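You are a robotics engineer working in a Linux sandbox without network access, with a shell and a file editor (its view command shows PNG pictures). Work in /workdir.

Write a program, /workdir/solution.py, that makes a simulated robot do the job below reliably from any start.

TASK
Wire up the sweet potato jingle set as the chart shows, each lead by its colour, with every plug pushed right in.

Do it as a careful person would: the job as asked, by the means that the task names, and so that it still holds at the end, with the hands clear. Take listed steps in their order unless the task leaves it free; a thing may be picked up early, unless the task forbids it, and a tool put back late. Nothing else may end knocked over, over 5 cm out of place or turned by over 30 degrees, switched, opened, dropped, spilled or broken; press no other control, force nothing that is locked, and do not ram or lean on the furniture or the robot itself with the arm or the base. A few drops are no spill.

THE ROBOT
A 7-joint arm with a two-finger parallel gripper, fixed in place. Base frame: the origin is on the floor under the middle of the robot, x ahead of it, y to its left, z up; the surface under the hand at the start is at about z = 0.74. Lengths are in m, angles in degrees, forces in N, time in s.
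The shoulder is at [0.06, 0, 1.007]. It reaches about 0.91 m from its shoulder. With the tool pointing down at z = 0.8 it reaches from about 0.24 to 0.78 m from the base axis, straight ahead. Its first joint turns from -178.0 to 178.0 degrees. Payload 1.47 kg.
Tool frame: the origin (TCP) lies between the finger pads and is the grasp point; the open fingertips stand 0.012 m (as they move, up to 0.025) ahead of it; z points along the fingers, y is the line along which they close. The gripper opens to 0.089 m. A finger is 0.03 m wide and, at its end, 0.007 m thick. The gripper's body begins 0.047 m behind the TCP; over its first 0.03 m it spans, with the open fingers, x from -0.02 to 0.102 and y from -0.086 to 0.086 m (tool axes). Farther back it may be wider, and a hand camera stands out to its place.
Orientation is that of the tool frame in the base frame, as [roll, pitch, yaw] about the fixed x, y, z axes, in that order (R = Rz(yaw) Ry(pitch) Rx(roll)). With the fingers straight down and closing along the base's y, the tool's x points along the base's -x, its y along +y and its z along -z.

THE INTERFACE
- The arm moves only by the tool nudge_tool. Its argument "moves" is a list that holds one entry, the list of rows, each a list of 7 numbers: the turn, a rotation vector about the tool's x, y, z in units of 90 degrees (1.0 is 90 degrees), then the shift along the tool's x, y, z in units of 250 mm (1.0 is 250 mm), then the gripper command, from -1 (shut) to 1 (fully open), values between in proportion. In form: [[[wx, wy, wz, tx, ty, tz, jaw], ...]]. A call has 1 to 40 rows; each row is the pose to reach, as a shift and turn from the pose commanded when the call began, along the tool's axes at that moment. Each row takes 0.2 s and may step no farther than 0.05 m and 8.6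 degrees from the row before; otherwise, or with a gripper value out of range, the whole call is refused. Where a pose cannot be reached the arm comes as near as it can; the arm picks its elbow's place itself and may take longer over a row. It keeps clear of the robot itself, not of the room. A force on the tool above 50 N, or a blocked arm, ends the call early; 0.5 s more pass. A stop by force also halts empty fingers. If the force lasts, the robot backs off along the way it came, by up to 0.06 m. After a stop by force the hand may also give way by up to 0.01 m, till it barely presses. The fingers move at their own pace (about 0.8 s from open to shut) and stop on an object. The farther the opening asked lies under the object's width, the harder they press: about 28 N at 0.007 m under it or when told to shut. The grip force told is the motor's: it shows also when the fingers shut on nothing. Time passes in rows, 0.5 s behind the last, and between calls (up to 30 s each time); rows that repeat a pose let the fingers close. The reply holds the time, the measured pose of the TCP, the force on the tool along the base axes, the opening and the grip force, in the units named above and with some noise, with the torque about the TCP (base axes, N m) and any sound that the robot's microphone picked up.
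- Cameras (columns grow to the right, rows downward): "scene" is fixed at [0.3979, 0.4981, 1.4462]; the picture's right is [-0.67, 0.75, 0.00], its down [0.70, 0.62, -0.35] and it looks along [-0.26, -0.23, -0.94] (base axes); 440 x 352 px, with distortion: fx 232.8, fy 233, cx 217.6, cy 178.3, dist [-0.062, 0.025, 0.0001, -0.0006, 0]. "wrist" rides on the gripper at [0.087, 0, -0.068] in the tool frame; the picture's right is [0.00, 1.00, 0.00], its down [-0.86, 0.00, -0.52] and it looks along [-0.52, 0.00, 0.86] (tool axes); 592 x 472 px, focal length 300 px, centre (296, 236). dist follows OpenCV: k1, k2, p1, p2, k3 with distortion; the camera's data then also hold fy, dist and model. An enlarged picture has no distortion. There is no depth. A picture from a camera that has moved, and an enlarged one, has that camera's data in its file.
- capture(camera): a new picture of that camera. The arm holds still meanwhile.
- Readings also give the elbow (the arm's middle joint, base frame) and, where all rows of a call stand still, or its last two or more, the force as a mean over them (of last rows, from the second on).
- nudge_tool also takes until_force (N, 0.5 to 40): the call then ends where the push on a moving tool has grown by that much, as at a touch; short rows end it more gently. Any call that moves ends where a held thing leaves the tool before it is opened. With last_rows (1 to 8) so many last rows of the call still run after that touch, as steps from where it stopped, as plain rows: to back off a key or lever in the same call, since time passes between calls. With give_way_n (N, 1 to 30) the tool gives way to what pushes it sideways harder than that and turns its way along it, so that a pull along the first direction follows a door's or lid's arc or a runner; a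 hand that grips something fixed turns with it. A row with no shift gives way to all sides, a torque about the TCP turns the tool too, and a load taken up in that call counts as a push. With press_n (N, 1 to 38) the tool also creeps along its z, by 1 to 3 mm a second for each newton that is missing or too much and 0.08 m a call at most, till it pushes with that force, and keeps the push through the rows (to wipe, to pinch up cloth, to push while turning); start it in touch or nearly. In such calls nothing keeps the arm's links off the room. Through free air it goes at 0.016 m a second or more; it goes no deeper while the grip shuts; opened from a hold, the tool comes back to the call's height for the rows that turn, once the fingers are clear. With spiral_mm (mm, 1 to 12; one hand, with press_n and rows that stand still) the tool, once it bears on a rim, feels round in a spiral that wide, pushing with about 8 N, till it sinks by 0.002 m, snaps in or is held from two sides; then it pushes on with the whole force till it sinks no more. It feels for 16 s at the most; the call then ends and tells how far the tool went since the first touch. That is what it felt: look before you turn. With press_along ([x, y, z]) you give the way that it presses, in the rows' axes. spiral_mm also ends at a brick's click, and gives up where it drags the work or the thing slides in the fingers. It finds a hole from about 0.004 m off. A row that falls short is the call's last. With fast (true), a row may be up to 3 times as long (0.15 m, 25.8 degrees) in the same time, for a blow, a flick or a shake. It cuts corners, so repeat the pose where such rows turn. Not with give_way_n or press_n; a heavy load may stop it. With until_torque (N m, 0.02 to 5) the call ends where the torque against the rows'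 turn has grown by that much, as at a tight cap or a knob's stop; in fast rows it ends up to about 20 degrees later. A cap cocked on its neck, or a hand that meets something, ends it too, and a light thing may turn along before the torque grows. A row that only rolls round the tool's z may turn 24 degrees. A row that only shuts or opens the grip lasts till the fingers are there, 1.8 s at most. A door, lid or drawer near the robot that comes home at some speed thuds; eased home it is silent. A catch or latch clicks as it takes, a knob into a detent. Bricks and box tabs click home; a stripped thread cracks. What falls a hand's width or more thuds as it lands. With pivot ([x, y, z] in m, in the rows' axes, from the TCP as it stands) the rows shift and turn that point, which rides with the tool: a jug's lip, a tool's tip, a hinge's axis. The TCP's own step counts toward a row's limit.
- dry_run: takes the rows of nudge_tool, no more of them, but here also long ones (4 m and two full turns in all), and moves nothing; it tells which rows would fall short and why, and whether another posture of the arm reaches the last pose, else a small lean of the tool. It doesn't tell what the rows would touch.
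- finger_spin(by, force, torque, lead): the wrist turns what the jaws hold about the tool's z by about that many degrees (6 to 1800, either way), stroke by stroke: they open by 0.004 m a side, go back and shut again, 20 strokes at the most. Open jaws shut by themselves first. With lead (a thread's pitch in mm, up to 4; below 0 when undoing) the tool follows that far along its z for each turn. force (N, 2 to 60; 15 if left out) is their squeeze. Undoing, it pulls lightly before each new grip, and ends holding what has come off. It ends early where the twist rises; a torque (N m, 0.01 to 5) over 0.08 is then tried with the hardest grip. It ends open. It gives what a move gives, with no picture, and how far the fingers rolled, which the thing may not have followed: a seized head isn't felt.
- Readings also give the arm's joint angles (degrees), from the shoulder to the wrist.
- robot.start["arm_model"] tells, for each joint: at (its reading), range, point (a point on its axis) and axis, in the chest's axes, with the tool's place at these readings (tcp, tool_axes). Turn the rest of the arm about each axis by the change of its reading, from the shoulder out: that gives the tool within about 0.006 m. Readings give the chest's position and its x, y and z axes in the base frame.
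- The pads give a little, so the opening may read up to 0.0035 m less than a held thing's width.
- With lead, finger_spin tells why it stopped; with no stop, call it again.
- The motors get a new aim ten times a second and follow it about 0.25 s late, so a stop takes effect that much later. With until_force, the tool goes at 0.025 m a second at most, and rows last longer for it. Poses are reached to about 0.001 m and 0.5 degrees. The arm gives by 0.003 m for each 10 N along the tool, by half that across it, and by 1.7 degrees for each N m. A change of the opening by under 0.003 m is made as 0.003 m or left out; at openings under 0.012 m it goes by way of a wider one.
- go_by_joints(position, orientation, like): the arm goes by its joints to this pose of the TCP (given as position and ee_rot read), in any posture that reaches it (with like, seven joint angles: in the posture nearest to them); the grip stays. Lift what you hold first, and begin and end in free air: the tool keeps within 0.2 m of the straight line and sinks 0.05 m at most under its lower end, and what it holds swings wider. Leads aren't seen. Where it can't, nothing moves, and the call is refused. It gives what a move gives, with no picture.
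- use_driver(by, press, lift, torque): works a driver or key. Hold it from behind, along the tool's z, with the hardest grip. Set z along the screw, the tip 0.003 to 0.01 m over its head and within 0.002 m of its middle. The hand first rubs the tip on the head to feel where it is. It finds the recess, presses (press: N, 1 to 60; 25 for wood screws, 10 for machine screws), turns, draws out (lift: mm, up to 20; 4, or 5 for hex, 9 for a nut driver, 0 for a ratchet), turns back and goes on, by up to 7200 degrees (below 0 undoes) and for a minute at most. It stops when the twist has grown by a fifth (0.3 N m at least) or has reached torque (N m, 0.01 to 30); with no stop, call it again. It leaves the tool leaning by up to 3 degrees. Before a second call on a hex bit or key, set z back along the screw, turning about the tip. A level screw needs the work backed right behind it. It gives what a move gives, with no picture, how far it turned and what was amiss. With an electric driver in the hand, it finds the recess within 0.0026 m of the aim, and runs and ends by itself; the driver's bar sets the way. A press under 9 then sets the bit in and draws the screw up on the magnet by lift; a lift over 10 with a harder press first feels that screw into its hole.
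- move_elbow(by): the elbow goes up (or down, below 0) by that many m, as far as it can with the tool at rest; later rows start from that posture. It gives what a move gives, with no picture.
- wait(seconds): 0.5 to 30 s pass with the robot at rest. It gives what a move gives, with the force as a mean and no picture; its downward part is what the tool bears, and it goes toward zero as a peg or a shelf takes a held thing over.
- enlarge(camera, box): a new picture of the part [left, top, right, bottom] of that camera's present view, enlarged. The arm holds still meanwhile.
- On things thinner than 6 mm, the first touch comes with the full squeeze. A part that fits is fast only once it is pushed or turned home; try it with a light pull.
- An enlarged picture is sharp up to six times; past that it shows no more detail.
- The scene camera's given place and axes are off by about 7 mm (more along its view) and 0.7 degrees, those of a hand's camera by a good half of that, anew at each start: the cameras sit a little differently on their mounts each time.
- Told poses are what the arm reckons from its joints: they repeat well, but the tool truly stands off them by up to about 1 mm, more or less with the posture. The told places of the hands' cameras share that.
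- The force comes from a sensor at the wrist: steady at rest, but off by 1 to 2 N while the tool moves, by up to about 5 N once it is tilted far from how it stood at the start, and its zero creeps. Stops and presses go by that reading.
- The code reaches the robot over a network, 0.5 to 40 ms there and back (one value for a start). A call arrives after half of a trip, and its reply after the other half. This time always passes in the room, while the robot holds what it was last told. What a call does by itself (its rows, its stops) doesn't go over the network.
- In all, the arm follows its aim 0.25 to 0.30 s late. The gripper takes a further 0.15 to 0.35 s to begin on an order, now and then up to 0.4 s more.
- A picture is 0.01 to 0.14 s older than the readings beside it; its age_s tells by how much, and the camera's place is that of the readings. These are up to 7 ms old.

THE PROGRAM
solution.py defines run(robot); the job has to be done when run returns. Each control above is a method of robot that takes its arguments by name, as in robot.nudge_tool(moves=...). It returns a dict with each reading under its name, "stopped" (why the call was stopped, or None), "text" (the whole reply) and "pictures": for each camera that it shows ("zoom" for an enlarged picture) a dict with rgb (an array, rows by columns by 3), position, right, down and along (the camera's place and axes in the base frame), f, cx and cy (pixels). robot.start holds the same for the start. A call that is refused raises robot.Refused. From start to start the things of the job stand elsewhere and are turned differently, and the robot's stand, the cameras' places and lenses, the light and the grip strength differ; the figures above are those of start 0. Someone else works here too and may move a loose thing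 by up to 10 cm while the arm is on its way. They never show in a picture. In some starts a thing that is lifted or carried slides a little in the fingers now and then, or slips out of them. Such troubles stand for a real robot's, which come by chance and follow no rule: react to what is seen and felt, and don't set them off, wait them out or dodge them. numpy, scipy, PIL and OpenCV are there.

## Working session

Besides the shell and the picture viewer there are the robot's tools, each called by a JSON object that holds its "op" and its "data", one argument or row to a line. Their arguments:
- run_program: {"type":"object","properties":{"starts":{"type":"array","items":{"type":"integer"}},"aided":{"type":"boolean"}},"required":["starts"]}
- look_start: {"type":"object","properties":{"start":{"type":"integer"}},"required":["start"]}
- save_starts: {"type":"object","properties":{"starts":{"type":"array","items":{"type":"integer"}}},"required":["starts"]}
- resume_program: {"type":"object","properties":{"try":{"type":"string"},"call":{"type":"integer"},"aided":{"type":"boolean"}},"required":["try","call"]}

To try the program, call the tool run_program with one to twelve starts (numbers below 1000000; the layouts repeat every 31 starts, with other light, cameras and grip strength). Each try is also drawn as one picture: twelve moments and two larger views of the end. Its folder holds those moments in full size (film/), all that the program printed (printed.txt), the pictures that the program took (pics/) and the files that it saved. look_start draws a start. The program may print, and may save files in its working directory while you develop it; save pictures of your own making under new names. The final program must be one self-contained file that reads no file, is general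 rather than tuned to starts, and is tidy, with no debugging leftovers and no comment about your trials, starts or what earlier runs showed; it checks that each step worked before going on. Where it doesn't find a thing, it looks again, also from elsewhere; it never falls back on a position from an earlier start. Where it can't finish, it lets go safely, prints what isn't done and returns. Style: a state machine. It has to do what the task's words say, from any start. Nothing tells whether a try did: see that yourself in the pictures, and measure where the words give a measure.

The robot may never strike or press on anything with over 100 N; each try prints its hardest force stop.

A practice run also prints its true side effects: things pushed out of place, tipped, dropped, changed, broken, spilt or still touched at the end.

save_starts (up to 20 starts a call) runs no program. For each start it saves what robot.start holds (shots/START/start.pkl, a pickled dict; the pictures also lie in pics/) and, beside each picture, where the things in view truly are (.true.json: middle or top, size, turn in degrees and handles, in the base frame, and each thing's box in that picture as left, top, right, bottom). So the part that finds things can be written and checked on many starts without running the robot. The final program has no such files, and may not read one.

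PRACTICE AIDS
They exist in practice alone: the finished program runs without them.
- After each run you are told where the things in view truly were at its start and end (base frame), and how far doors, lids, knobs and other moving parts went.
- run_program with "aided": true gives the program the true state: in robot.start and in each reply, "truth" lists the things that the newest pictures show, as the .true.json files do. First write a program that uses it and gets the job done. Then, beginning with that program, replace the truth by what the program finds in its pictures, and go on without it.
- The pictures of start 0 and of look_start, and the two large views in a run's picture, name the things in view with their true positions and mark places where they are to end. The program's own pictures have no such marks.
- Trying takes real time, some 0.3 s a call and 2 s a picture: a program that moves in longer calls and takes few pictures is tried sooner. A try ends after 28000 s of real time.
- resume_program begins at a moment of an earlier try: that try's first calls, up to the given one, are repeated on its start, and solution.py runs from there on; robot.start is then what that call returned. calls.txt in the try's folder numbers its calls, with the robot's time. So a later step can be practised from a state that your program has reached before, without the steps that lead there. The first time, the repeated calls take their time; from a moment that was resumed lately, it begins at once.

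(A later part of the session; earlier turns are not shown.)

```bash
cd /workdir && wc -c runs/038_*/printed.txt | tail -13; ls runs/038_start1001; ls runs/038_start1001/pics | tail -18 | tr '\n' ' '; ls runs/038_start1001/pics | wc -l; ls runs/038_start1001/film; tail -3 runs/038_start1001/calls.txt; grep -hv -E "s (nudge_tool|enlarge|capture|go_by_joints)$" runs/038_*/calls.txt | sed 's/^[0-9]* [0-9.]* s //' | sed 's/row [0-9]*/row N/' | sort | uniq -c
```

```text
0 runs/038_start1000/printed.txt
0 runs/038_start1001/printed.txt
0 runs/038_start1002/printed.txt
0 runs/038_start1003/printed.txt
0 runs/038_start1004/printed.txt
0 runs/038_start1005/printed.txt
0 runs/038_start1006/printed.txt
0 runs/038_start1007/printed.txt
0 runs/038_start1008/printed.txt
0 runs/038_start1009/printed.txt
0 runs/038_start1010/printed.txt
0 runs/038_start1011/printed.txt
0 total
calls.txt
film
film.png
pics
printed.txt
solution.py
513_zoom.json 513_zoom.png 521_zoom.json 521_zoom.png 526_zoom.json 526_zoom.png 529_zoom.json 529_zoom.png 532_zoom.json 532_zoom.png 539_zoom.json 539_zoom.png 542_zoom.json 542_zoom.png 545_zoom.json 545_zoom.png 548_zoom.json 548_zoom.png 180
00_0s.png
01_22s.png
02_86s.png
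03_117s.png
04_182s.png
05_240s.png
06_352s.png
07_442s.png
08_614s.png
09_767s.png
10_1019s.png
11_1112s.png
499 1107.6 s nudge_tool
500 1110.9 s go_by_joints
501 1112.5 s nudge_tool
```

View /workdir/runs/038_start1001/film.png

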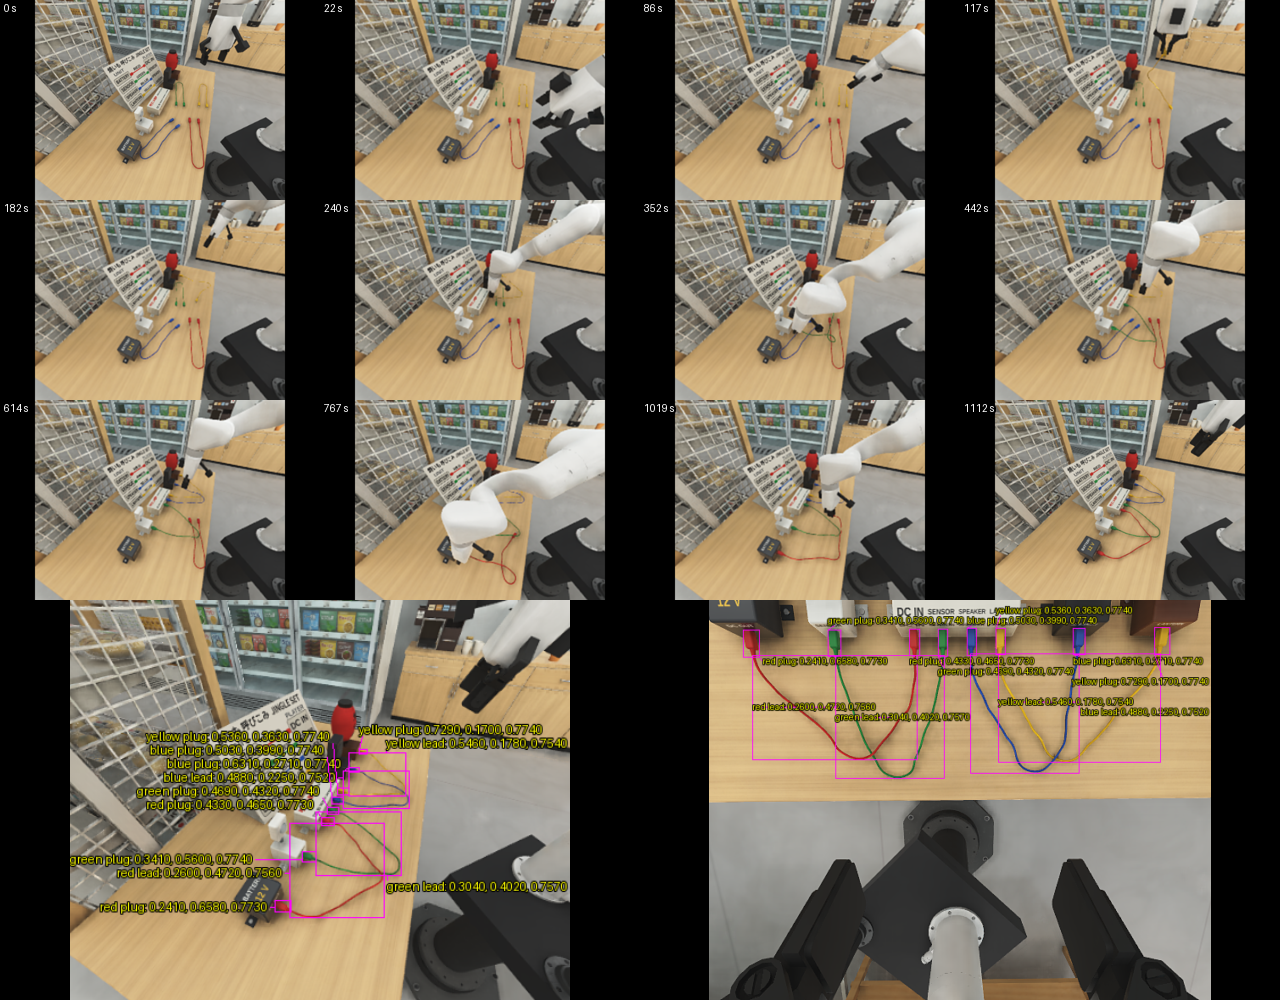

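```bash
cd /workdir && cat > dev/endsheet.py <<'EOF'
import sys,glob,cv2,numpy as np
rows=[]
for d in sys.argv[2:]:
    z=sorted(glob.glob(d+'/pics/*_zoom.png'),key=lambda f:int(f.split('/')[-1].split('_')[0]))
    ims=[cv2.resize(cv2.imread(f)[::-1,::-1],(188,150),interpolation=cv2.INTER_AREA) for f in [z[7]]+z[-8:]]
    cv2.putText(ims[0],d.split('start')[1],(2,145),0,.5,(255,0,255),2); rows.append(np.hstack(ims))
cv2.imwrite(sys.argv[1],np.vstack(rows))
EOF
python3 dev/endsheet.py /tmp/m.png runs/038_start100[0-5]; python3 dev/endsheet.py /tmp/m2.png runs/038_start100[6-9] runs/038_start101*
```

```text
(no output)
```

View /tmp/m.png

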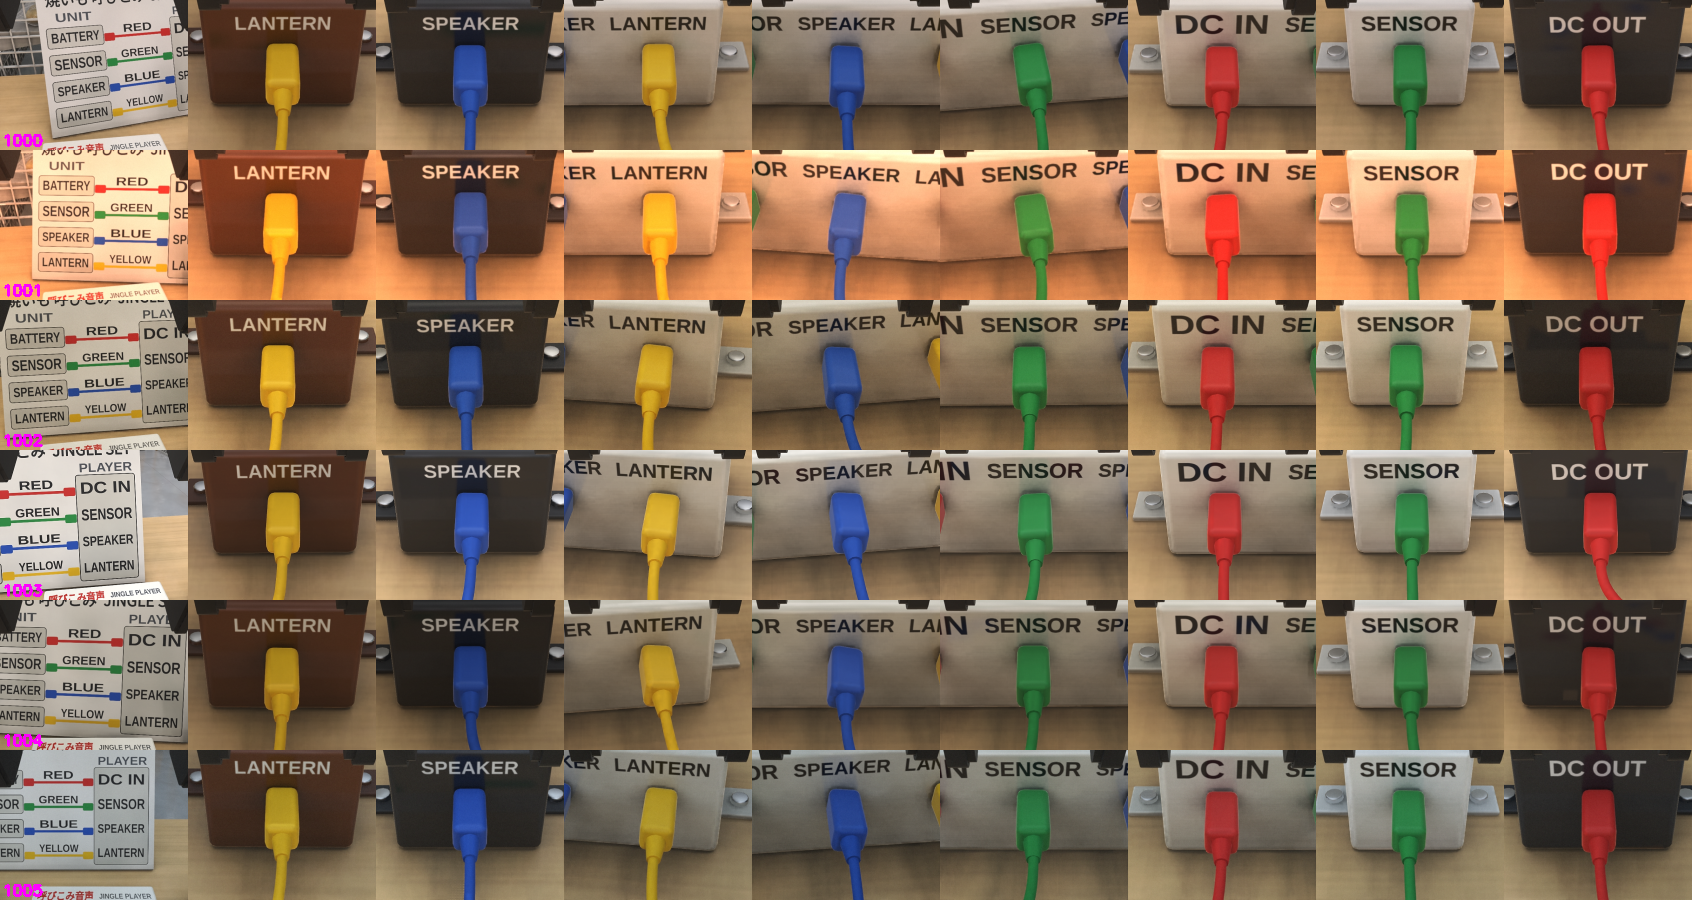

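View /tmp/m2.png

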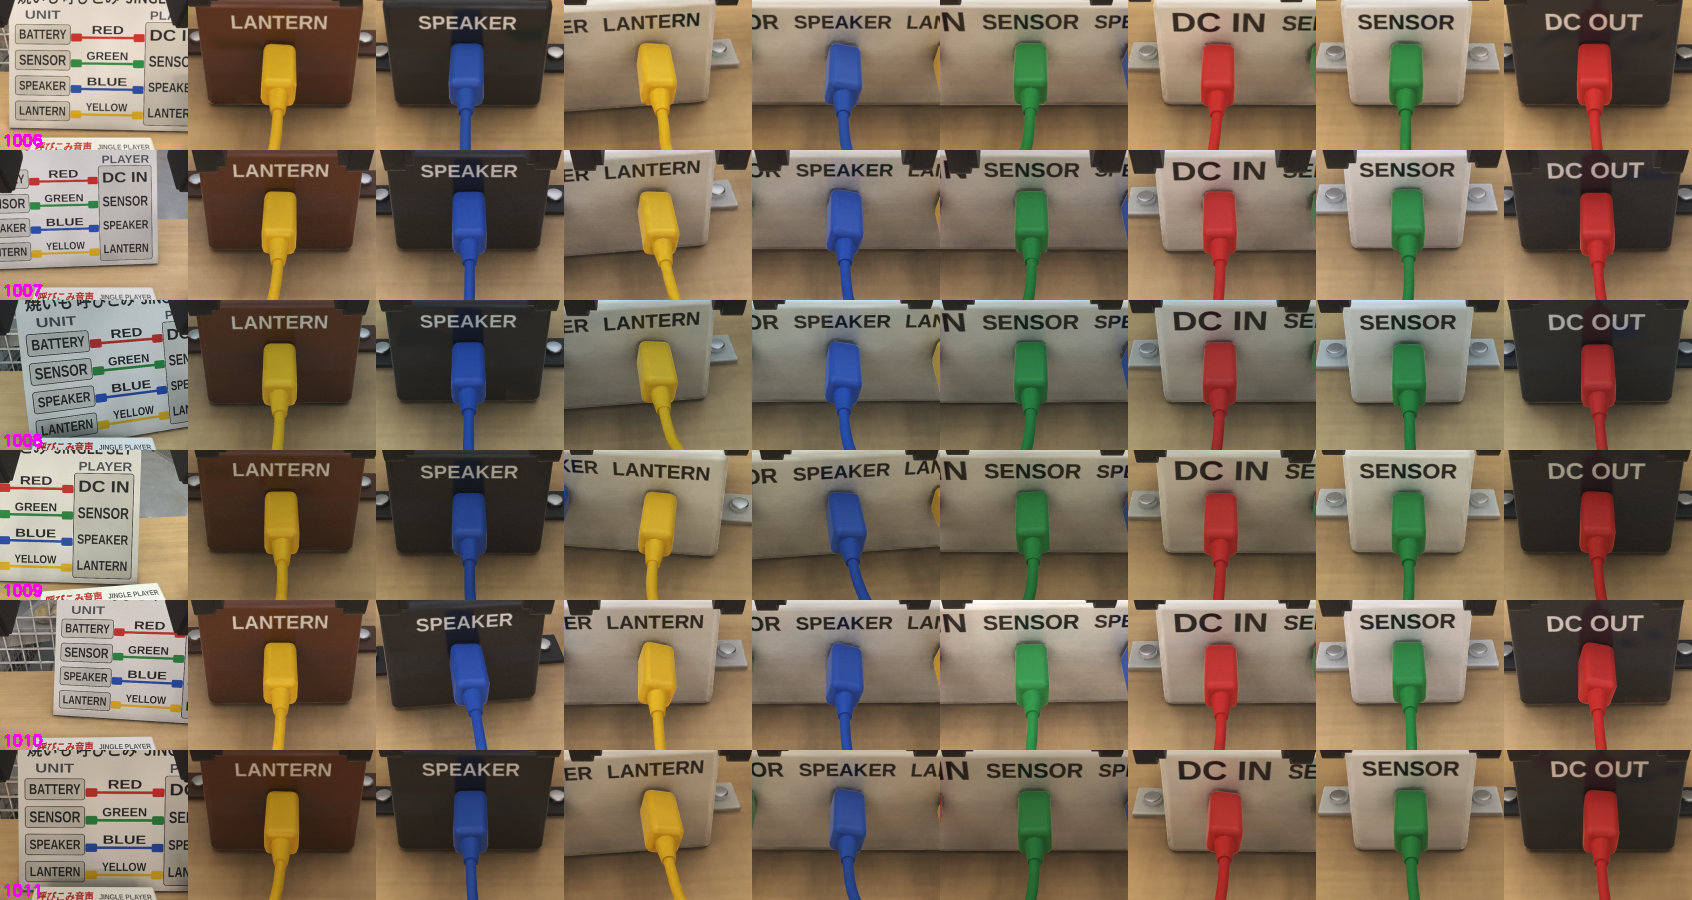

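{"op": "run_program", "data": {
  "starts": [1012,1013,1014,1015,1016,1017,1018,1019,1020,1021]
}}

```text
start 1012: the program ran to its end; ended at 850 s after 390 calls; force stops 0; side effects: none; picture: runs/039_start1012/film.png
truly, at the start (base frame, m): red lead middle [0.189, 0.463, 0.743]; red plug middle [0.247, 0.33, 0.747], turned -146.0 degrees; red plug middle [0.29, 0.359, 0.747], turned -146.0 degrees; green lead middle [0.522, 0.162, 0.744]; green plug middle [0.48, 0.295, 0.747], turned 4.0 degrees; green plug middle [0.531, 0.315, 0.747], turned 6.0 degrees; blue lead middle [0.296, 0.574, 0.743]; blue plug middle [0.349, 0.449, 0.747], turned -163.0 degrees; blue plug middle [0.399, 0.463, 0.747], turned -163.0 degrees; yellow lead middle [0.465, 0.238, 0.743]; yellow plug middle [0.364, 0.341, 0.747], turned 33.0 degrees; yellow plug middle [0.406, 0.372, 0.747], turned 35.0 degrees
truly, at the end (base frame, m): red lead middle [0.249, 0.473, 0.752]; red plug middle [0.433, 0.464, 0.774], turned -45.0 degrees; red plug middle [0.241, 0.657, 0.774], turned -44.0 degrees; green lead middle [0.317, 0.412, 0.753]; green plug middle [0.469, 0.432, 0.774], turned -45.0 degrees; green plug middle [0.34, 0.56, 0.774], turned -45.0 degrees; blue lead middle [0.489, 0.222, 0.762]; blue plug middle [0.631, 0.271, 0.774], turned -45.0 degrees; blue plug middle [0.503, 0.399, 0.774], turned -50.0 degrees; yellow lead middle [0.543, 0.18, 0.757]; yellow plug middle [0.536, 0.363, 0.774], turned -45.0 degrees; yellow plug middle [0.728, 0.17, 0.774], turned -46.0 degrees

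start 1013: the program ran to its end; ended at 1554 s after 657 calls; force stops 0; side effects: none; picture: runs/039_start1013/film.png
truly, at the start (base frame, m): red lead middle [0.138, 0.613, 0.743]; green lead middle [0.58, 0.382, 0.765]; green plug middle [0.44, 0.399, 0.747], turned 69.0 degrees; green plug middle [0.459, 0.447, 0.747], turned 69.0 degrees; blue lead middle [0.284, 0.64, 0.743]; blue plug middle [0.333, 0.502, 0.747], turned -150.0 degrees; blue plug middle [0.378, 0.528, 0.747], turned -150.0 degrees; yellow lead middle [0.5, 0.253, 0.743]; yellow plug middle [0.358, 0.278, 0.747], turned 70.0 degrees; yellow plug middle [0.376, 0.327, 0.747], turned 70.0 degrees
truly, at the end (base frame, m): red lead middle [0.212, 0.583, 0.751]; red plug middle [0.398, 0.571, 0.773], turned -46.0 degrees; red plug middle [0.206, 0.764, 0.774], turned -44.0 degrees; green lead middle [0.273, 0.56, 0.766]; green plug middle [0.434, 0.539, 0.774], turned 135.0 degrees; green plug middle [0.305, 0.666, 0.774], turned 135.0 degrees; blue lead middle [0.449, 0.348, 0.768]; blue plug middle [0.595, 0.376, 0.774], turned 125.0 degrees; blue plug middle [0.468, 0.504, 0.774], turned 135.0 degrees; yellow lead middle [0.513, 0.28, 0.763]; yellow plug middle [0.5, 0.468, 0.774], turned 136.0 degrees; yellow plug middle [0.693, 0.276, 0.774], turned -46.0 degrees

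start 1014: the program ran to its end; ended at 897 s after 413 calls; force stops 0; side effects: none; picture: runs/039_start1014/film.png
truly, at the start (base frame, m): red lead middle [0.028, 0.54, 0.738]; red plug middle [0.159, 0.481, 0.747], turned -104.0 degrees; red plug middle [0.172, 0.531, 0.747], turned -104.0 degrees; green lead middle [0.589, 0.348, 0.743]; green plug middle [0.46, 0.405, 0.747], turned 66.0 degrees; green plug middle [0.481, 0.453, 0.747], turned 66.0 degrees; blue lead middle [0.236, 0.585, 0.743]; blue plug middle [0.362, 0.508, 0.747], turned -111.0 degrees; blue plug middle [0.381, 0.557, 0.747], turned -111.0 degrees; yellow lead middle [0.424, 0.203, 0.743]; yellow plug middle [0.311, 0.293, 0.747], turned 41.0 degrees; yellow plug middle [0.35, 0.327, 0.747], turned 41.0 degrees
truly, at the end (base frame, m): red lead middle [0.181, 0.613, 0.752]; red plug middle [0.363, 0.607, 0.774], turned -46.0 degrees; red plug middle [0.17, 0.798, 0.774], turned -44.0 degrees; green lead middle [0.221, 0.573, 0.77]; green plug middle [0.27, 0.701, 0.774], turned -45.0 degrees; green plug middle [0.398, 0.573, 0.774], turned 135.0 degrees; blue lead middle [0.407, 0.37, 0.76]; blue plug middle [0.561, 0.412, 0.774], turned -45.0 degrees; blue plug middle [0.433, 0.54, 0.774], turned -47.0 degrees; yellow lead middle [0.48, 0.317, 0.762]; yellow plug middle [0.465, 0.505, 0.774], turned 135.0 degrees; yellow plug middle [0.658, 0.312, 0.774], turned -45.0 degrees

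start 1015: the program ran to its end; ended at 899 s after 409 calls; force stops 0; side effects: none; picture: runs/039_start1015/film.png
truly, at the start (base frame, m): red lead middle [0.077, 0.497, 0.743]; red plug middle [0.205, 0.429, 0.747], turned -108.0 degrees; red plug middle [0.221, 0.478, 0.747], turned -108.0 degrees; green lead middle [0.647, 0.209, 0.743]; green plug middle [0.522, 0.287, 0.747], turned 48.0 degrees; green plug middle [0.557, 0.325, 0.747], turned 48.0 degrees; blue lead middle [0.245, 0.621, 0.743]; blue plug middle [0.294, 0.493, 0.747], turned -165.0 degrees; blue plug middle [0.344, 0.507, 0.747], turned -165.0 degrees; yellow lead middle [0.576, 0.131, 0.743]; yellow plug middle [0.436, 0.167, 0.747], turned 65.0 degrees; yellow plug middle [0.458, 0.214, 0.747], turned 65.0 degrees
truly, at the end (base frame, m): red lead middle [0.216, 0.507, 0.753]; red plug middle [0.399, 0.5, 0.774], turned -45.0 degrees; red plug middle [0.206, 0.693, 0.774], turned -44.0 degrees; green lead middle [0.264, 0.448, 0.775]; green plug middle [0.305, 0.595, 0.774], turned -45.0 degrees; green plug middle [0.433, 0.467, 0.774], turned 135.0 degrees; blue lead middle [0.459, 0.256, 0.757]; blue plug middle [0.596, 0.306, 0.774], turned -45.0 degrees; blue plug middle [0.467, 0.433, 0.774], turned -48.0 degrees; yellow lead middle [0.513, 0.211, 0.763]; yellow plug middle [0.5, 0.398, 0.774], turned 136.0 degrees; yellow plug middle [0.693, 0.206, 0.774], turned -46.0 degrees

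start 1016: the program ran to its end; ended at 882 s after 405 calls; force stops 0; side effects: none; picture: runs/039_start1016/film.png
truly, at the start (base frame, m): red lead middle [0.021, 0.467, 0.743]; red plug middle [0.146, 0.394, 0.747], turned -110.0 degrees; red plug middle [0.163, 0.443, 0.747], turned -110.0 degrees; green lead middle [0.439, 0.218, 0.743]; green plug middle [0.333, 0.32, 0.747], turned 36.0 degrees; green plug middle [0.375, 0.351, 0.747], turned 36.0 degrees; blue lead middle [0.207, 0.54, 0.743]; blue plug middle [0.224, 0.399, 0.747], turned -172.0 degrees; blue plug middle [0.275, 0.407, 0.747], turned -172.0 degrees; yellow lead middle [0.392, 0.146, 0.743]; yellow plug middle [0.283, 0.241, 0.747], turned 39.0 degrees; yellow plug middle [0.323, 0.273, 0.747], turned 39.0 degrees; wiring chart middle [0.531, 0.641, 0.873], turned -50.0 degrees
truly, at the end (base frame, m): red lead middle [0.109, 0.542, 0.753]; red plug middle [0.292, 0.535, 0.774], turned -46.0 degrees; red plug middle [0.099, 0.728, 0.774], turned -44.0 degrees; green lead middle [0.156, 0.498, 0.775]; green plug middle [0.199, 0.63, 0.774], turned -45.0 degrees; green plug middle [0.327, 0.503, 0.774], turned 135.0 degrees; blue lead middle [0.349, 0.293, 0.766]; blue plug middle [0.489, 0.341, 0.774], turned -45.0 degrees; blue plug middle [0.361, 0.469, 0.773], turned 135.0 degrees; yellow lead middle [0.406, 0.246, 0.764]; yellow plug middle [0.394, 0.433, 0.774], turned 136.0 degrees; yellow plug middle [0.586, 0.24, 0.774], turned -46.0 degrees

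start 1017: the program ran to its end; ended at 968 s after 446 calls; force stops 0; side effects: none; picture: runs/039_start1017/film.png
truly, at the start (base frame, m): red lead middle [0.177, 0.579, 0.743]; red plug middle [0.235, 0.45, 0.747], turned -142.0 degrees; red plug middle [0.277, 0.472, 0.747], turned -140.0 degrees; green lead middle [0.575, 0.23, 0.743]; green plug middle [0.49, 0.35, 0.747], turned 25.0 degrees; green plug middle [0.537, 0.372, 0.747], turned 25.0 degrees; blue lead middle [0.256, 0.502, 0.743]; blue plug middle [0.351, 0.385, 0.747], turned -131.0 degrees; blue plug middle [0.379, 0.429, 0.747], turned -134.0 degrees; yellow lead middle [0.638, 0.169, 0.744]; yellow plug middle [0.519, 0.247, 0.747], turned 42.0 degrees; yellow plug middle [0.553, 0.288, 0.747], turned 47.0 degrees
truly, at the end (base frame, m): red lead middle [0.266, 0.558, 0.753]; red plug middle [0.241, 0.728, 0.774], turned -43.0 degrees; red plug middle [0.433, 0.536, 0.774], turned -46.0 degrees; green lead middle [0.313, 0.466, 0.755]; green plug middle [0.341, 0.631, 0.774], turned -45.0 degrees; green plug middle [0.469, 0.503, 0.774], turned -45.0 degrees; blue lead middle [0.486, 0.298, 0.756]; blue plug middle [0.631, 0.341, 0.774], turned -45.0 degrees; blue plug middle [0.503, 0.469, 0.774], turned -45.0 degrees; yellow lead middle [0.562, 0.266, 0.753]; yellow plug middle [0.729, 0.241, 0.774], turned -46.0 degrees; yellow plug middle [0.536, 0.434, 0.774], turned -44.0 degrees

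start 1018: the program ran to its end; ended at 878 s after 420 calls; force stops 0; side effects: none; picture: runs/039_start1018/film.png
truly, at the start (base frame, m): red lead middle [0.018, 0.463, 0.743]; red plug middle [0.125, 0.366, 0.747], turned -122.0 degrees; red plug middle [0.152, 0.41, 0.747], turned -122.0 degrees; green lead middle [0.519, 0.196, 0.743]; green plug middle [0.41, 0.295, 0.747], turned 38.0 degrees; green plug middle [0.451, 0.327, 0.747], turned 38.0 degrees; blue lead middle [0.223, 0.504, 0.743]; blue plug middle [0.237, 0.363, 0.747], turned -173.0 degrees; blue plug middle [0.288, 0.369, 0.747], turned -173.0 degrees; yellow lead middle [0.418, 0.079, 0.743]; yellow plug middle [0.328, 0.192, 0.747], turned 28.0 degrees; yellow plug middle [0.374, 0.217, 0.747], turned 28.0 degrees; wiring chart middle [0.558, 0.569, 0.873], turned -49.0 degrees
truly, at the end (base frame, m): red lead middle [0.146, 0.506, 0.753]; red plug middle [0.328, 0.5, 0.774], turned -45.0 degrees; red plug middle [0.135, 0.693, 0.774], turned -44.0 degrees; green lead middle [0.191, 0.462, 0.773]; green plug middle [0.235, 0.596, 0.774], turned -45.0 degrees; green plug middle [0.363, 0.468, 0.774], turned 135.0 degrees; blue lead middle [0.375, 0.261, 0.762]; blue plug middle [0.525, 0.306, 0.774], turned -45.0 degrees; blue plug middle [0.397, 0.434, 0.774], turned -47.0 degrees; yellow lead middle [0.439, 0.213, 0.752]; yellow plug middle [0.429, 0.398, 0.774], turned -45.0 degrees; yellow plug middle [0.622, 0.206, 0.773], turned -46.0 degrees

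start 1019: the program ran to its end; ended at 1004 s after 438 calls; force stops 0; side effects: none; picture: runs/039_start1019/film.png
truly, at the start (base frame, m): red lead middle [0.135, 0.679, 0.743]; red plug middle [0.217, 0.559, 0.747], turned -135.0 degrees; red plug middle [0.254, 0.596, 0.747], turned -135.0 degrees; green lead middle [0.538, 0.346, 0.743]; green plug middle [0.422, 0.435, 0.747], turned 42.0 degrees; green plug middle [0.46, 0.47, 0.747], turned 42.0 degrees; blue lead middle [0.223, 0.593, 0.744]; blue plug middle [0.295, 0.466, 0.747], turned -140.0 degrees; blue plug middle [0.335, 0.499, 0.747], turned -140.0 degrees; yellow lead middle [0.412, 0.194, 0.742]; yellow plug middle [0.365, 0.331, 0.747], turned 9.0 degrees; yellow plug middle [0.417, 0.338, 0.747], turned 9.0 degrees
truly, at the end (base frame, m): red lead middle [0.231, 0.593, 0.753]; red plug middle [0.205, 0.763, 0.773], turned -43.0 degrees; red plug middle [0.398, 0.57, 0.774], turned -45.0 degrees; green lead middle [0.264, 0.515, 0.761]; green plug middle [0.305, 0.666, 0.774], turned -45.0 degrees; green plug middle [0.434, 0.539, 0.774], turned 30.0 degrees; blue lead middle [0.455, 0.327, 0.763]; blue plug middle [0.595, 0.376, 0.774], turned -45.0 degrees; blue plug middle [0.468, 0.505, 0.774], turned 135.0 degrees; yellow lead middle [0.515, 0.281, 0.765]; yellow plug middle [0.5, 0.468, 0.774], turned 136.0 degrees; yellow plug middle [0.693, 0.276, 0.774], turned -46.0 degrees

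start 1020: the program ran to its end; ended at 862 s after 407 calls; force stops 0; side effects: none; picture: runs/039_start1020/film.png
truly, at the start (base frame, m): red lead middle [0.017, 0.578, 0.743]; red plug middle [0.131, 0.49, 0.747], turned -117.0 degrees; red plug middle [0.155, 0.536, 0.747], turned -117.0 degrees; green lead middle [0.424, 0.236, 0.743]; green plug middle [0.351, 0.364, 0.747], turned 19.0 degrees; green plug middle [0.4, 0.381, 0.747], turned 19.0 degrees; blue lead middle [0.2, 0.605, 0.743]; blue plug middle [0.292, 0.49, 0.747], turned -131.0 degrees; blue plug middle [0.326, 0.529, 0.747], turned -131.0 degrees; yellow lead middle [0.29, 0.261, 0.743]; yellow plug middle [0.227, 0.39, 0.747], turned 16.0 degrees; yellow plug middle [0.277, 0.405, 0.747], turned 16.0 degrees
truly, at the end (base frame, m): red lead middle [0.143, 0.581, 0.751]; red plug middle [0.328, 0.571, 0.774], turned -45.0 degrees; red plug middle [0.135, 0.764, 0.774], turned -44.0 degrees; green lead middle [0.21, 0.52, 0.753]; green plug middle [0.363, 0.539, 0.774], turned -45.0 degrees; green plug middle [0.235, 0.666, 0.774], turned -45.0 degrees; blue lead middle [0.382, 0.332, 0.771]; blue plug middle [0.525, 0.376, 0.774], turned -45.0 degrees; blue plug middle [0.397, 0.504, 0.774], turned 135.0 degrees; yellow lead middle [0.439, 0.286, 0.753]; yellow plug middle [0.43, 0.469, 0.774], turned -45.0 degrees; yellow plug middle [0.622, 0.276, 0.774], turned -46.0 degrees

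start 1021: the program ran to its end; ended at 981 s after 447 calls; force stops 0; side effects: none; picture: runs/039_start1021/film.png
truly, at the start (base frame, m): red lead middle [0.053, 0.567, 0.745]; red plug middle [0.166, 0.384, 0.747], turned -150.0 degrees; red plug middle [0.147, 0.683, 0.747], turned -102.0 degrees; green lead middle [0.494, 0.223, 0.744]; green plug middle [0.377, 0.323, 0.747], turned 40.0 degrees; green plug middle [0.434, 0.351, 0.747], turned 42.0 degrees; blue lead middle [0.123, 0.523, 0.743]; blue plug middle [0.264, 0.495, 0.747], turned -104.0 degrees; blue plug middle [0.266, 0.51, 0.747], turned -105.0 degrees; yellow lead middle [0.396, 0.264, 0.743]; yellow plug middle [0.255, 0.29, 0.747], turned 70.0 degrees; yellow plug middle [0.271, 0.34, 0.747], turned 71.0 degrees
truly, at the end (base frame, m): red lead middle [0.186, 0.471, 0.755]; red plug middle [0.17, 0.658, 0.774], turned -45.0 degrees; red plug middle [0.363, 0.465, 0.773], turned 135.0 degrees; green lead middle [0.23, 0.409, 0.767]; green plug middle [0.27, 0.56, 0.774], turned -45.0 degrees; green plug middle [0.399, 0.433, 0.774], turned 135.0 degrees; blue lead middle [0.403, 0.236, 0.755]; blue plug middle [0.432, 0.398, 0.774], turned 141.0 degrees; blue plug middle [0.561, 0.271, 0.774], turned 135.0 degrees; yellow lead middle [0.481, 0.177, 0.766]; yellow plug middle [0.464, 0.362, 0.774], turned 136.0 degrees; yellow plug middle [0.657, 0.169, 0.774], turned -45.0 degrees
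```

{"op": "run_program", "data": {
  "starts": [1022,1023,1024,1025,1026,1027,1028,1029,1030]
}}

```text
start 1022: the program ran to its end; ended at 1041 s after 480 calls; force stops 0; side effects: none; picture: runs/040_start1022/film.png
truly, at the start (base frame, m): red lead middle [0.099, 0.515, 0.743]; red plug middle [0.219, 0.434, 0.747], turned -114.0 degrees; red plug middle [0.24, 0.482, 0.747], turned -114.0 degrees; green lead middle [0.589, 0.186, 0.743]; green plug middle [0.501, 0.304, 0.747], turned 26.0 degrees; green plug middle [0.548, 0.327, 0.747], turned 26.0 degrees; blue lead middle [0.311, 0.513, 0.743]; blue plug middle [0.424, 0.415, 0.747], turned -112.0 degrees; blue plug middle [0.443, 0.464, 0.747], turned -112.0 degrees; yellow lead middle [0.426, 0.28, 0.743]; yellow plug middle [0.296, 0.343, 0.747], turned 54.0 degrees; yellow plug middle [0.327, 0.385, 0.747], turned 54.0 degrees
truly, at the end (base frame, m): red lead middle [0.253, 0.541, 0.754]; red plug middle [0.434, 0.536, 0.774], turned -45.0 degrees; red plug middle [0.241, 0.729, 0.774], turned -44.0 degrees; green lead middle [0.296, 0.498, 0.774]; green plug middle [0.341, 0.631, 0.774], turned -45.0 degrees; green plug middle [0.469, 0.503, 0.774], turned 135.0 degrees; blue lead middle [0.479, 0.314, 0.765]; blue plug middle [0.631, 0.341, 0.774], turned -45.0 degrees; blue plug middle [0.503, 0.469, 0.774], turned 135.0 degrees; yellow lead middle [0.548, 0.247, 0.76]; yellow plug middle [0.535, 0.433, 0.775], turned -45.0 degrees; yellow plug middle [0.728, 0.24, 0.774], turned -46.0 degrees

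start 1023: the program ran to its end; ended at 989 s after 449 calls; force stops 0; side effects: none; picture: runs/040_start1023/film.png
truly, at the start (base frame, m): red lead middle [0.062, 0.629, 0.743]; red plug middle [0.109, 0.493, 0.747], turned -151.0 degrees; red plug middle [0.155, 0.518, 0.747], turned -151.0 degrees; green lead middle [0.548, 0.313, 0.743]; green plug middle [0.419, 0.359, 0.747], turned 75.0 degrees; green plug middle [0.433, 0.41, 0.747], turned 75.0 degrees; blue lead middle [0.16, 0.653, 0.743]; blue plug middle [0.253, 0.539, 0.747], turned -131.0 degrees; blue plug middle [0.287, 0.578, 0.747], turned -131.0 degrees; yellow lead middle [0.462, 0.134, 0.743]; yellow plug middle [0.365, 0.241, 0.747], turned 32.0 degrees; yellow plug middle [0.41, 0.269, 0.747], turned 32.0 degrees
truly, at the end (base frame, m): red lead middle [0.146, 0.578, 0.754]; red plug middle [0.327, 0.57, 0.774], turned -45.0 degrees; red plug middle [0.135, 0.764, 0.774], turned -45.0 degrees; green lead middle [0.187, 0.524, 0.757]; green plug middle [0.235, 0.666, 0.774], turned -45.0 degrees; green plug middle [0.363, 0.538, 0.774], turned -32.0 degrees; blue lead middle [0.371, 0.336, 0.756]; blue plug middle [0.524, 0.376, 0.774], turned -45.0 degrees; blue plug middle [0.397, 0.505, 0.774], turned -48.0 degrees; yellow lead middle [0.439, 0.286, 0.752]; yellow plug middle [0.43, 0.469, 0.774], turned -45.0 degrees; yellow plug middle [0.622, 0.276, 0.774], turned -46.0 degrees

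start 1024: the program ran to its end; ended at 833 s after 405 calls; force stops 0; side effects: none; picture: runs/040_start1024/film.png
truly, at the start (base frame, m): red lead middle [0.076, 0.408, 0.743]; red plug middle [0.203, 0.339, 0.747], turned -108.0 degrees; red plug middle [0.219, 0.388, 0.747], turned -108.0 degrees; green lead middle [0.547, 0.208, 0.743]; green plug middle [0.418, 0.279, 0.747], turned 51.0 degrees; green plug middle [0.451, 0.319, 0.747], turned 51.0 degrees; blue lead middle [0.263, 0.453, 0.743]; blue plug middle [0.354, 0.337, 0.747], turned -132.0 degrees; blue plug middle [0.388, 0.375, 0.747], turned -132.0 degrees; yellow lead middle [0.398, 0.033, 0.74]; yellow plug middle [0.327, 0.159, 0.747], turned 19.0 degrees; yellow plug middle [0.376, 0.175, 0.747], turned 19.0 degrees
truly, at the end (base frame, m): red lead middle [0.216, 0.434, 0.759]; red plug middle [0.398, 0.429, 0.774], turned -46.0 degrees; red plug middle [0.206, 0.623, 0.774], turned -44.0 degrees; green lead middle [0.259, 0.396, 0.77]; green plug middle [0.305, 0.525, 0.774], turned -45.0 degrees; green plug middle [0.434, 0.397, 0.774], turned 135.0 degrees; blue lead middle [0.464, 0.19, 0.774]; blue plug middle [0.596, 0.235, 0.774], turned -45.0 degrees; blue plug middle [0.468, 0.363, 0.774], turned 136.0 degrees; yellow lead middle [0.508, 0.145, 0.753]; yellow plug middle [0.5, 0.328, 0.774], turned -45.0 degrees; yellow plug middle [0.693, 0.134, 0.774], turned -46.0 degrees

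start 1025: the program ran to its end; ended at 874 s after 395 calls; force stops 0; side effects: none; picture: runs/040_start1025/film.png
truly, at the start (base frame, m): red lead middle [0.007, 0.515, 0.743]; green lead middle [0.445, 0.229, 0.743]; green plug middle [0.322, 0.309, 0.747], turned 47.0 degrees; green plug middle [0.357, 0.347, 0.747], turned 47.0 degrees; blue lead middle [0.111, 0.616, 0.743]; yellow lead middle [0.285, 0.22, 0.743]; wiring chart middle [0.54, 0.615, 0.873], turned -40.0 degrees
truly, at the end (base frame, m): red lead middle [0.111, 0.541, 0.753]; red plug middle [0.292, 0.536, 0.774], turned -46.0 degrees; red plug middle [0.099, 0.728, 0.774], turned -44.0 degrees; green lead middle [0.155, 0.498, 0.774]; green plug middle [0.2, 0.631, 0.774], turned -45.0 degrees; green plug middle [0.327, 0.503, 0.774], turned 135.0 degrees; blue lead middle [0.346, 0.296, 0.767]; blue plug middle [0.49, 0.341, 0.774], turned -45.0 degrees; blue plug middle [0.362, 0.469, 0.774], turned 135.0 degrees; yellow lead middle [0.403, 0.248, 0.759]; yellow plug middle [0.394, 0.432, 0.774], turned 138.0 degrees; yellow plug middle [0.587, 0.241, 0.774], turned -46.0 degrees

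start 1026: the program ran to its end; ended at 909 s after 446 calls; force stops 0; side effects: none; picture: runs/040_start1026/film.png
truly, at the start (base frame, m): red lead middle [-0.003, 0.479, 0.742]; red plug middle [0.135, 0.433, 0.747], turned -98.0 degrees; red plug middle [0.142, 0.485, 0.747], turned -98.0 degrees; green lead middle [0.517, 0.224, 0.743]; green plug middle [0.388, 0.284, 0.747], turned 64.0 degrees; green plug middle [0.411, 0.33, 0.747], turned 64.0 degrees; blue lead middle [0.16, 0.559, 0.743]; blue plug middle [0.216, 0.423, 0.747], turned -148.0 degrees; blue plug middle [0.26, 0.451, 0.747], turned -148.0 degrees; yellow lead middle [0.397, 0.203, 0.743]; yellow plug middle [0.298, 0.291, 0.747], turned 57.0 degrees; yellow plug middle [0.326, 0.335, 0.747], turned 57.0 degrees
truly, at the end (base frame, m): red lead middle [0.144, 0.509, 0.752]; red plug middle [0.328, 0.5, 0.774], turned -45.0 degrees; red plug middle [0.135, 0.693, 0.774], turned -44.0 degrees; green lead middle [0.218, 0.44, 0.755]; green plug middle [0.363, 0.468, 0.774], turned -45.0 degrees; green plug middle [0.235, 0.595, 0.774], turned -45.0 degrees; blue lead middle [0.405, 0.256, 0.775]; blue plug middle [0.525, 0.306, 0.774], turned -45.0 degrees; blue plug middle [0.397, 0.434, 0.774], turned 135.0 degrees; yellow lead middle [0.439, 0.222, 0.764]; yellow plug middle [0.43, 0.398, 0.774], turned 135.0 degrees; yellow plug middle [0.623, 0.205, 0.774], turned -45.0 degrees

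start 1027: the program ran to its end; ended at 857 s after 406 calls; force stops 0; side effects: none; picture: runs/040_start1027/film.png
truly, at the start (base frame, m): red lead middle [0.148, 0.589, 0.743]; red plug middle [0.192, 0.451, 0.747], turned -152.0 degrees; red plug middle [0.238, 0.476, 0.747], turned -152.0 degrees; green lead middle [0.608, 0.268, 0.743]; green plug middle [0.476, 0.333, 0.747], turned 54.0 degrees; green plug middle [0.506, 0.375, 0.747], turned 54.0 degrees; blue lead middle [0.322, 0.585, 0.743]; blue plug middle [0.384, 0.457, 0.747], turned -153.0 degrees; blue plug middle [0.43, 0.481, 0.747], turned -153.0 degrees; yellow lead middle [0.486, 0.268, 0.743]; yellow plug middle [0.347, 0.309, 0.747], turned 63.0 degrees; yellow plug middle [0.371, 0.356, 0.747], turned 63.0 degrees
truly, at the end (base frame, m): red lead middle [0.213, 0.58, 0.752]; red plug middle [0.398, 0.571, 0.774], turned -46.0 degrees; red plug middle [0.205, 0.763, 0.774], turned -44.0 degrees; green lead middle [0.264, 0.524, 0.767]; green plug middle [0.305, 0.666, 0.774], turned -45.0 degrees; green plug middle [0.434, 0.539, 0.774], turned 135.0 degrees; blue lead middle [0.456, 0.329, 0.767]; blue plug middle [0.595, 0.376, 0.774], turned -45.0 degrees; blue plug middle [0.468, 0.505, 0.774], turned 135.0 degrees; yellow lead middle [0.513, 0.283, 0.763]; yellow plug middle [0.5, 0.469, 0.774], turned 135.0 degrees; yellow plug middle [0.693, 0.276, 0.774], turned -45.0 degrees

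start 1028: the program ran to its end; ended at 942 s after 408 calls; force stops 0; side effects: none; picture: runs/040_start1028/film.png
truly, at the start (base frame, m): red lead middle [0.138, 0.495, 0.743]; red plug middle [0.249, 0.402, 0.747], turned -120.0 degrees; red plug middle [0.274, 0.447, 0.747], turned -120.0 degrees; green lead middle [0.593, 0.224, 0.743]; green plug middle [0.485, 0.324, 0.747], turned 37.0 degrees; green plug middle [0.527, 0.355, 0.747], turned 37.0 degrees; blue lead middle [0.38, 0.556, 0.743]; blue plug middle [0.419, 0.43, 0.747], turned -175.0 degrees; blue plug middle [0.47, 0.435, 0.747], turned -175.0 degrees; yellow lead middle [0.508, 0.164, 0.743]; yellow plug middle [0.399, 0.258, 0.747], turned 39.0 degrees; yellow plug middle [0.44, 0.291, 0.747], turned 39.0 degrees
truly, at the end (base frame, m): red lead middle [0.25, 0.543, 0.753]; red plug middle [0.434, 0.536, 0.774], turned -46.0 degrees; red plug middle [0.241, 0.728, 0.773], turned -44.0 degrees; green lead middle [0.295, 0.505, 0.777]; green plug middle [0.341, 0.631, 0.774], turned -45.0 degrees; green plug middle [0.469, 0.503, 0.774], turned 135.0 degrees; blue lead middle [0.525, 0.302, 0.76]; blue plug middle [0.631, 0.341, 0.774], turned -178.0 degrees; blue plug middle [0.503, 0.47, 0.774], turned 135.0 degrees; yellow lead middle [0.546, 0.248, 0.752]; yellow plug middle [0.535, 0.433, 0.774], turned -44.0 degrees; yellow plug middle [0.728, 0.24, 0.774], turned -46.0 degrees

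start 1029: the program ran to its end; ended at 1020 s after 426 calls; force stops 0; side effects: none; picture: runs/040_start1029/film.png
truly, at the start (base frame, m): red lead middle [0.109, 0.475, 0.741]; red plug middle [0.229, 0.393, 0.747], turned -114.0 degrees; red plug middle [0.25, 0.441, 0.747], turned -114.0 degrees; green lead middle [0.498, 0.341, 0.743]; green plug middle [0.378, 0.425, 0.747], turned 45.0 degrees; green plug middle [0.415, 0.462, 0.747], turned 45.0 degrees; blue lead middle [0.286, 0.658, 0.743]; blue plug middle [0.334, 0.533, 0.747], turned -167.0 degrees; blue plug middle [0.385, 0.545, 0.747], turned -167.0 degrees; yellow lead middle [0.439, 0.167, 0.743]; yellow plug middle [0.337, 0.27, 0.747], turned 35.0 degrees; yellow plug middle [0.38, 0.299, 0.747], turned 35.0 degrees
truly, at the end (base frame, m): red lead middle [0.239, 0.564, 0.769]; red plug middle [0.398, 0.57, 0.775], turned -45.0 degrees; red plug middle [0.205, 0.763, 0.774], turned -43.0 degrees; green lead middle [0.269, 0.509, 0.757]; green plug middle [0.306, 0.667, 0.774], turned -45.0 degrees; green plug middle [0.434, 0.539, 0.774], turned -45.0 degrees; blue lead middle [0.5, 0.325, 0.752]; blue plug middle [0.596, 0.377, 0.774], turned -45.0 degrees; blue plug middle [0.468, 0.505, 0.774], turned -45.0 degrees; yellow lead middle [0.51, 0.285, 0.751]; yellow plug middle [0.5, 0.468, 0.774], turned -44.0 degrees; yellow plug middle [0.693, 0.276, 0.774], turned -46.0 degrees

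start 1030: the program ran to its end; ended at 986 s after 441 calls; force stops 0; side effects: none; picture: runs/040_start1030/film.png
truly, at the start (base frame, m): red lead middle [0.147, 0.447, 0.743]; red plug middle [0.175, 0.305, 0.747], turned -159.0 degrees; red plug middle [0.223, 0.324, 0.747], turned -159.0 degrees; green lead middle [0.462, 0.172, 0.743]; green plug middle [0.371, 0.287, 0.747], turned 28.0 degrees; green plug middle [0.417, 0.312, 0.747], turned 28.0 degrees; blue lead middle [0.257, 0.598, 0.764]; blue plug middle [0.255, 0.459, 0.747], turned -172.0 degrees; blue plug middle [0.307, 0.466, 0.747], turned -172.0 degrees; yellow lead middle [0.389, 0.218, 0.744]; yellow plug middle [0.29, 0.285, 0.747], turned 78.0 degrees; yellow plug middle [0.301, 0.336, 0.747], turned 78.0 degrees; wiring chart middle [0.59, 0.635, 0.873], turned -44.0 degrees
truly, at the end (base frame, m): red lead middle [0.143, 0.508, 0.752]; red plug middle [0.327, 0.5, 0.774], turned -46.0 degrees; red plug middle [0.134, 0.692, 0.774], turned -44.0 degrees; green lead middle [0.209, 0.448, 0.753]; green plug middle [0.363, 0.467, 0.773], turned -45.0 degrees; green plug middle [0.235, 0.596, 0.774], turned -45.0 degrees; blue lead middle [0.367, 0.271, 0.754]; blue plug middle [0.525, 0.306, 0.774], turned -45.0 degrees; blue plug middle [0.397, 0.434, 0.774], turned -47.0 degrees; yellow lead middle [0.449, 0.213, 0.754]; yellow plug middle [0.43, 0.398, 0.774], turned -45.0 degrees; yellow plug middle [0.622, 0.205, 0.774], turned 135.0 degrees
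```

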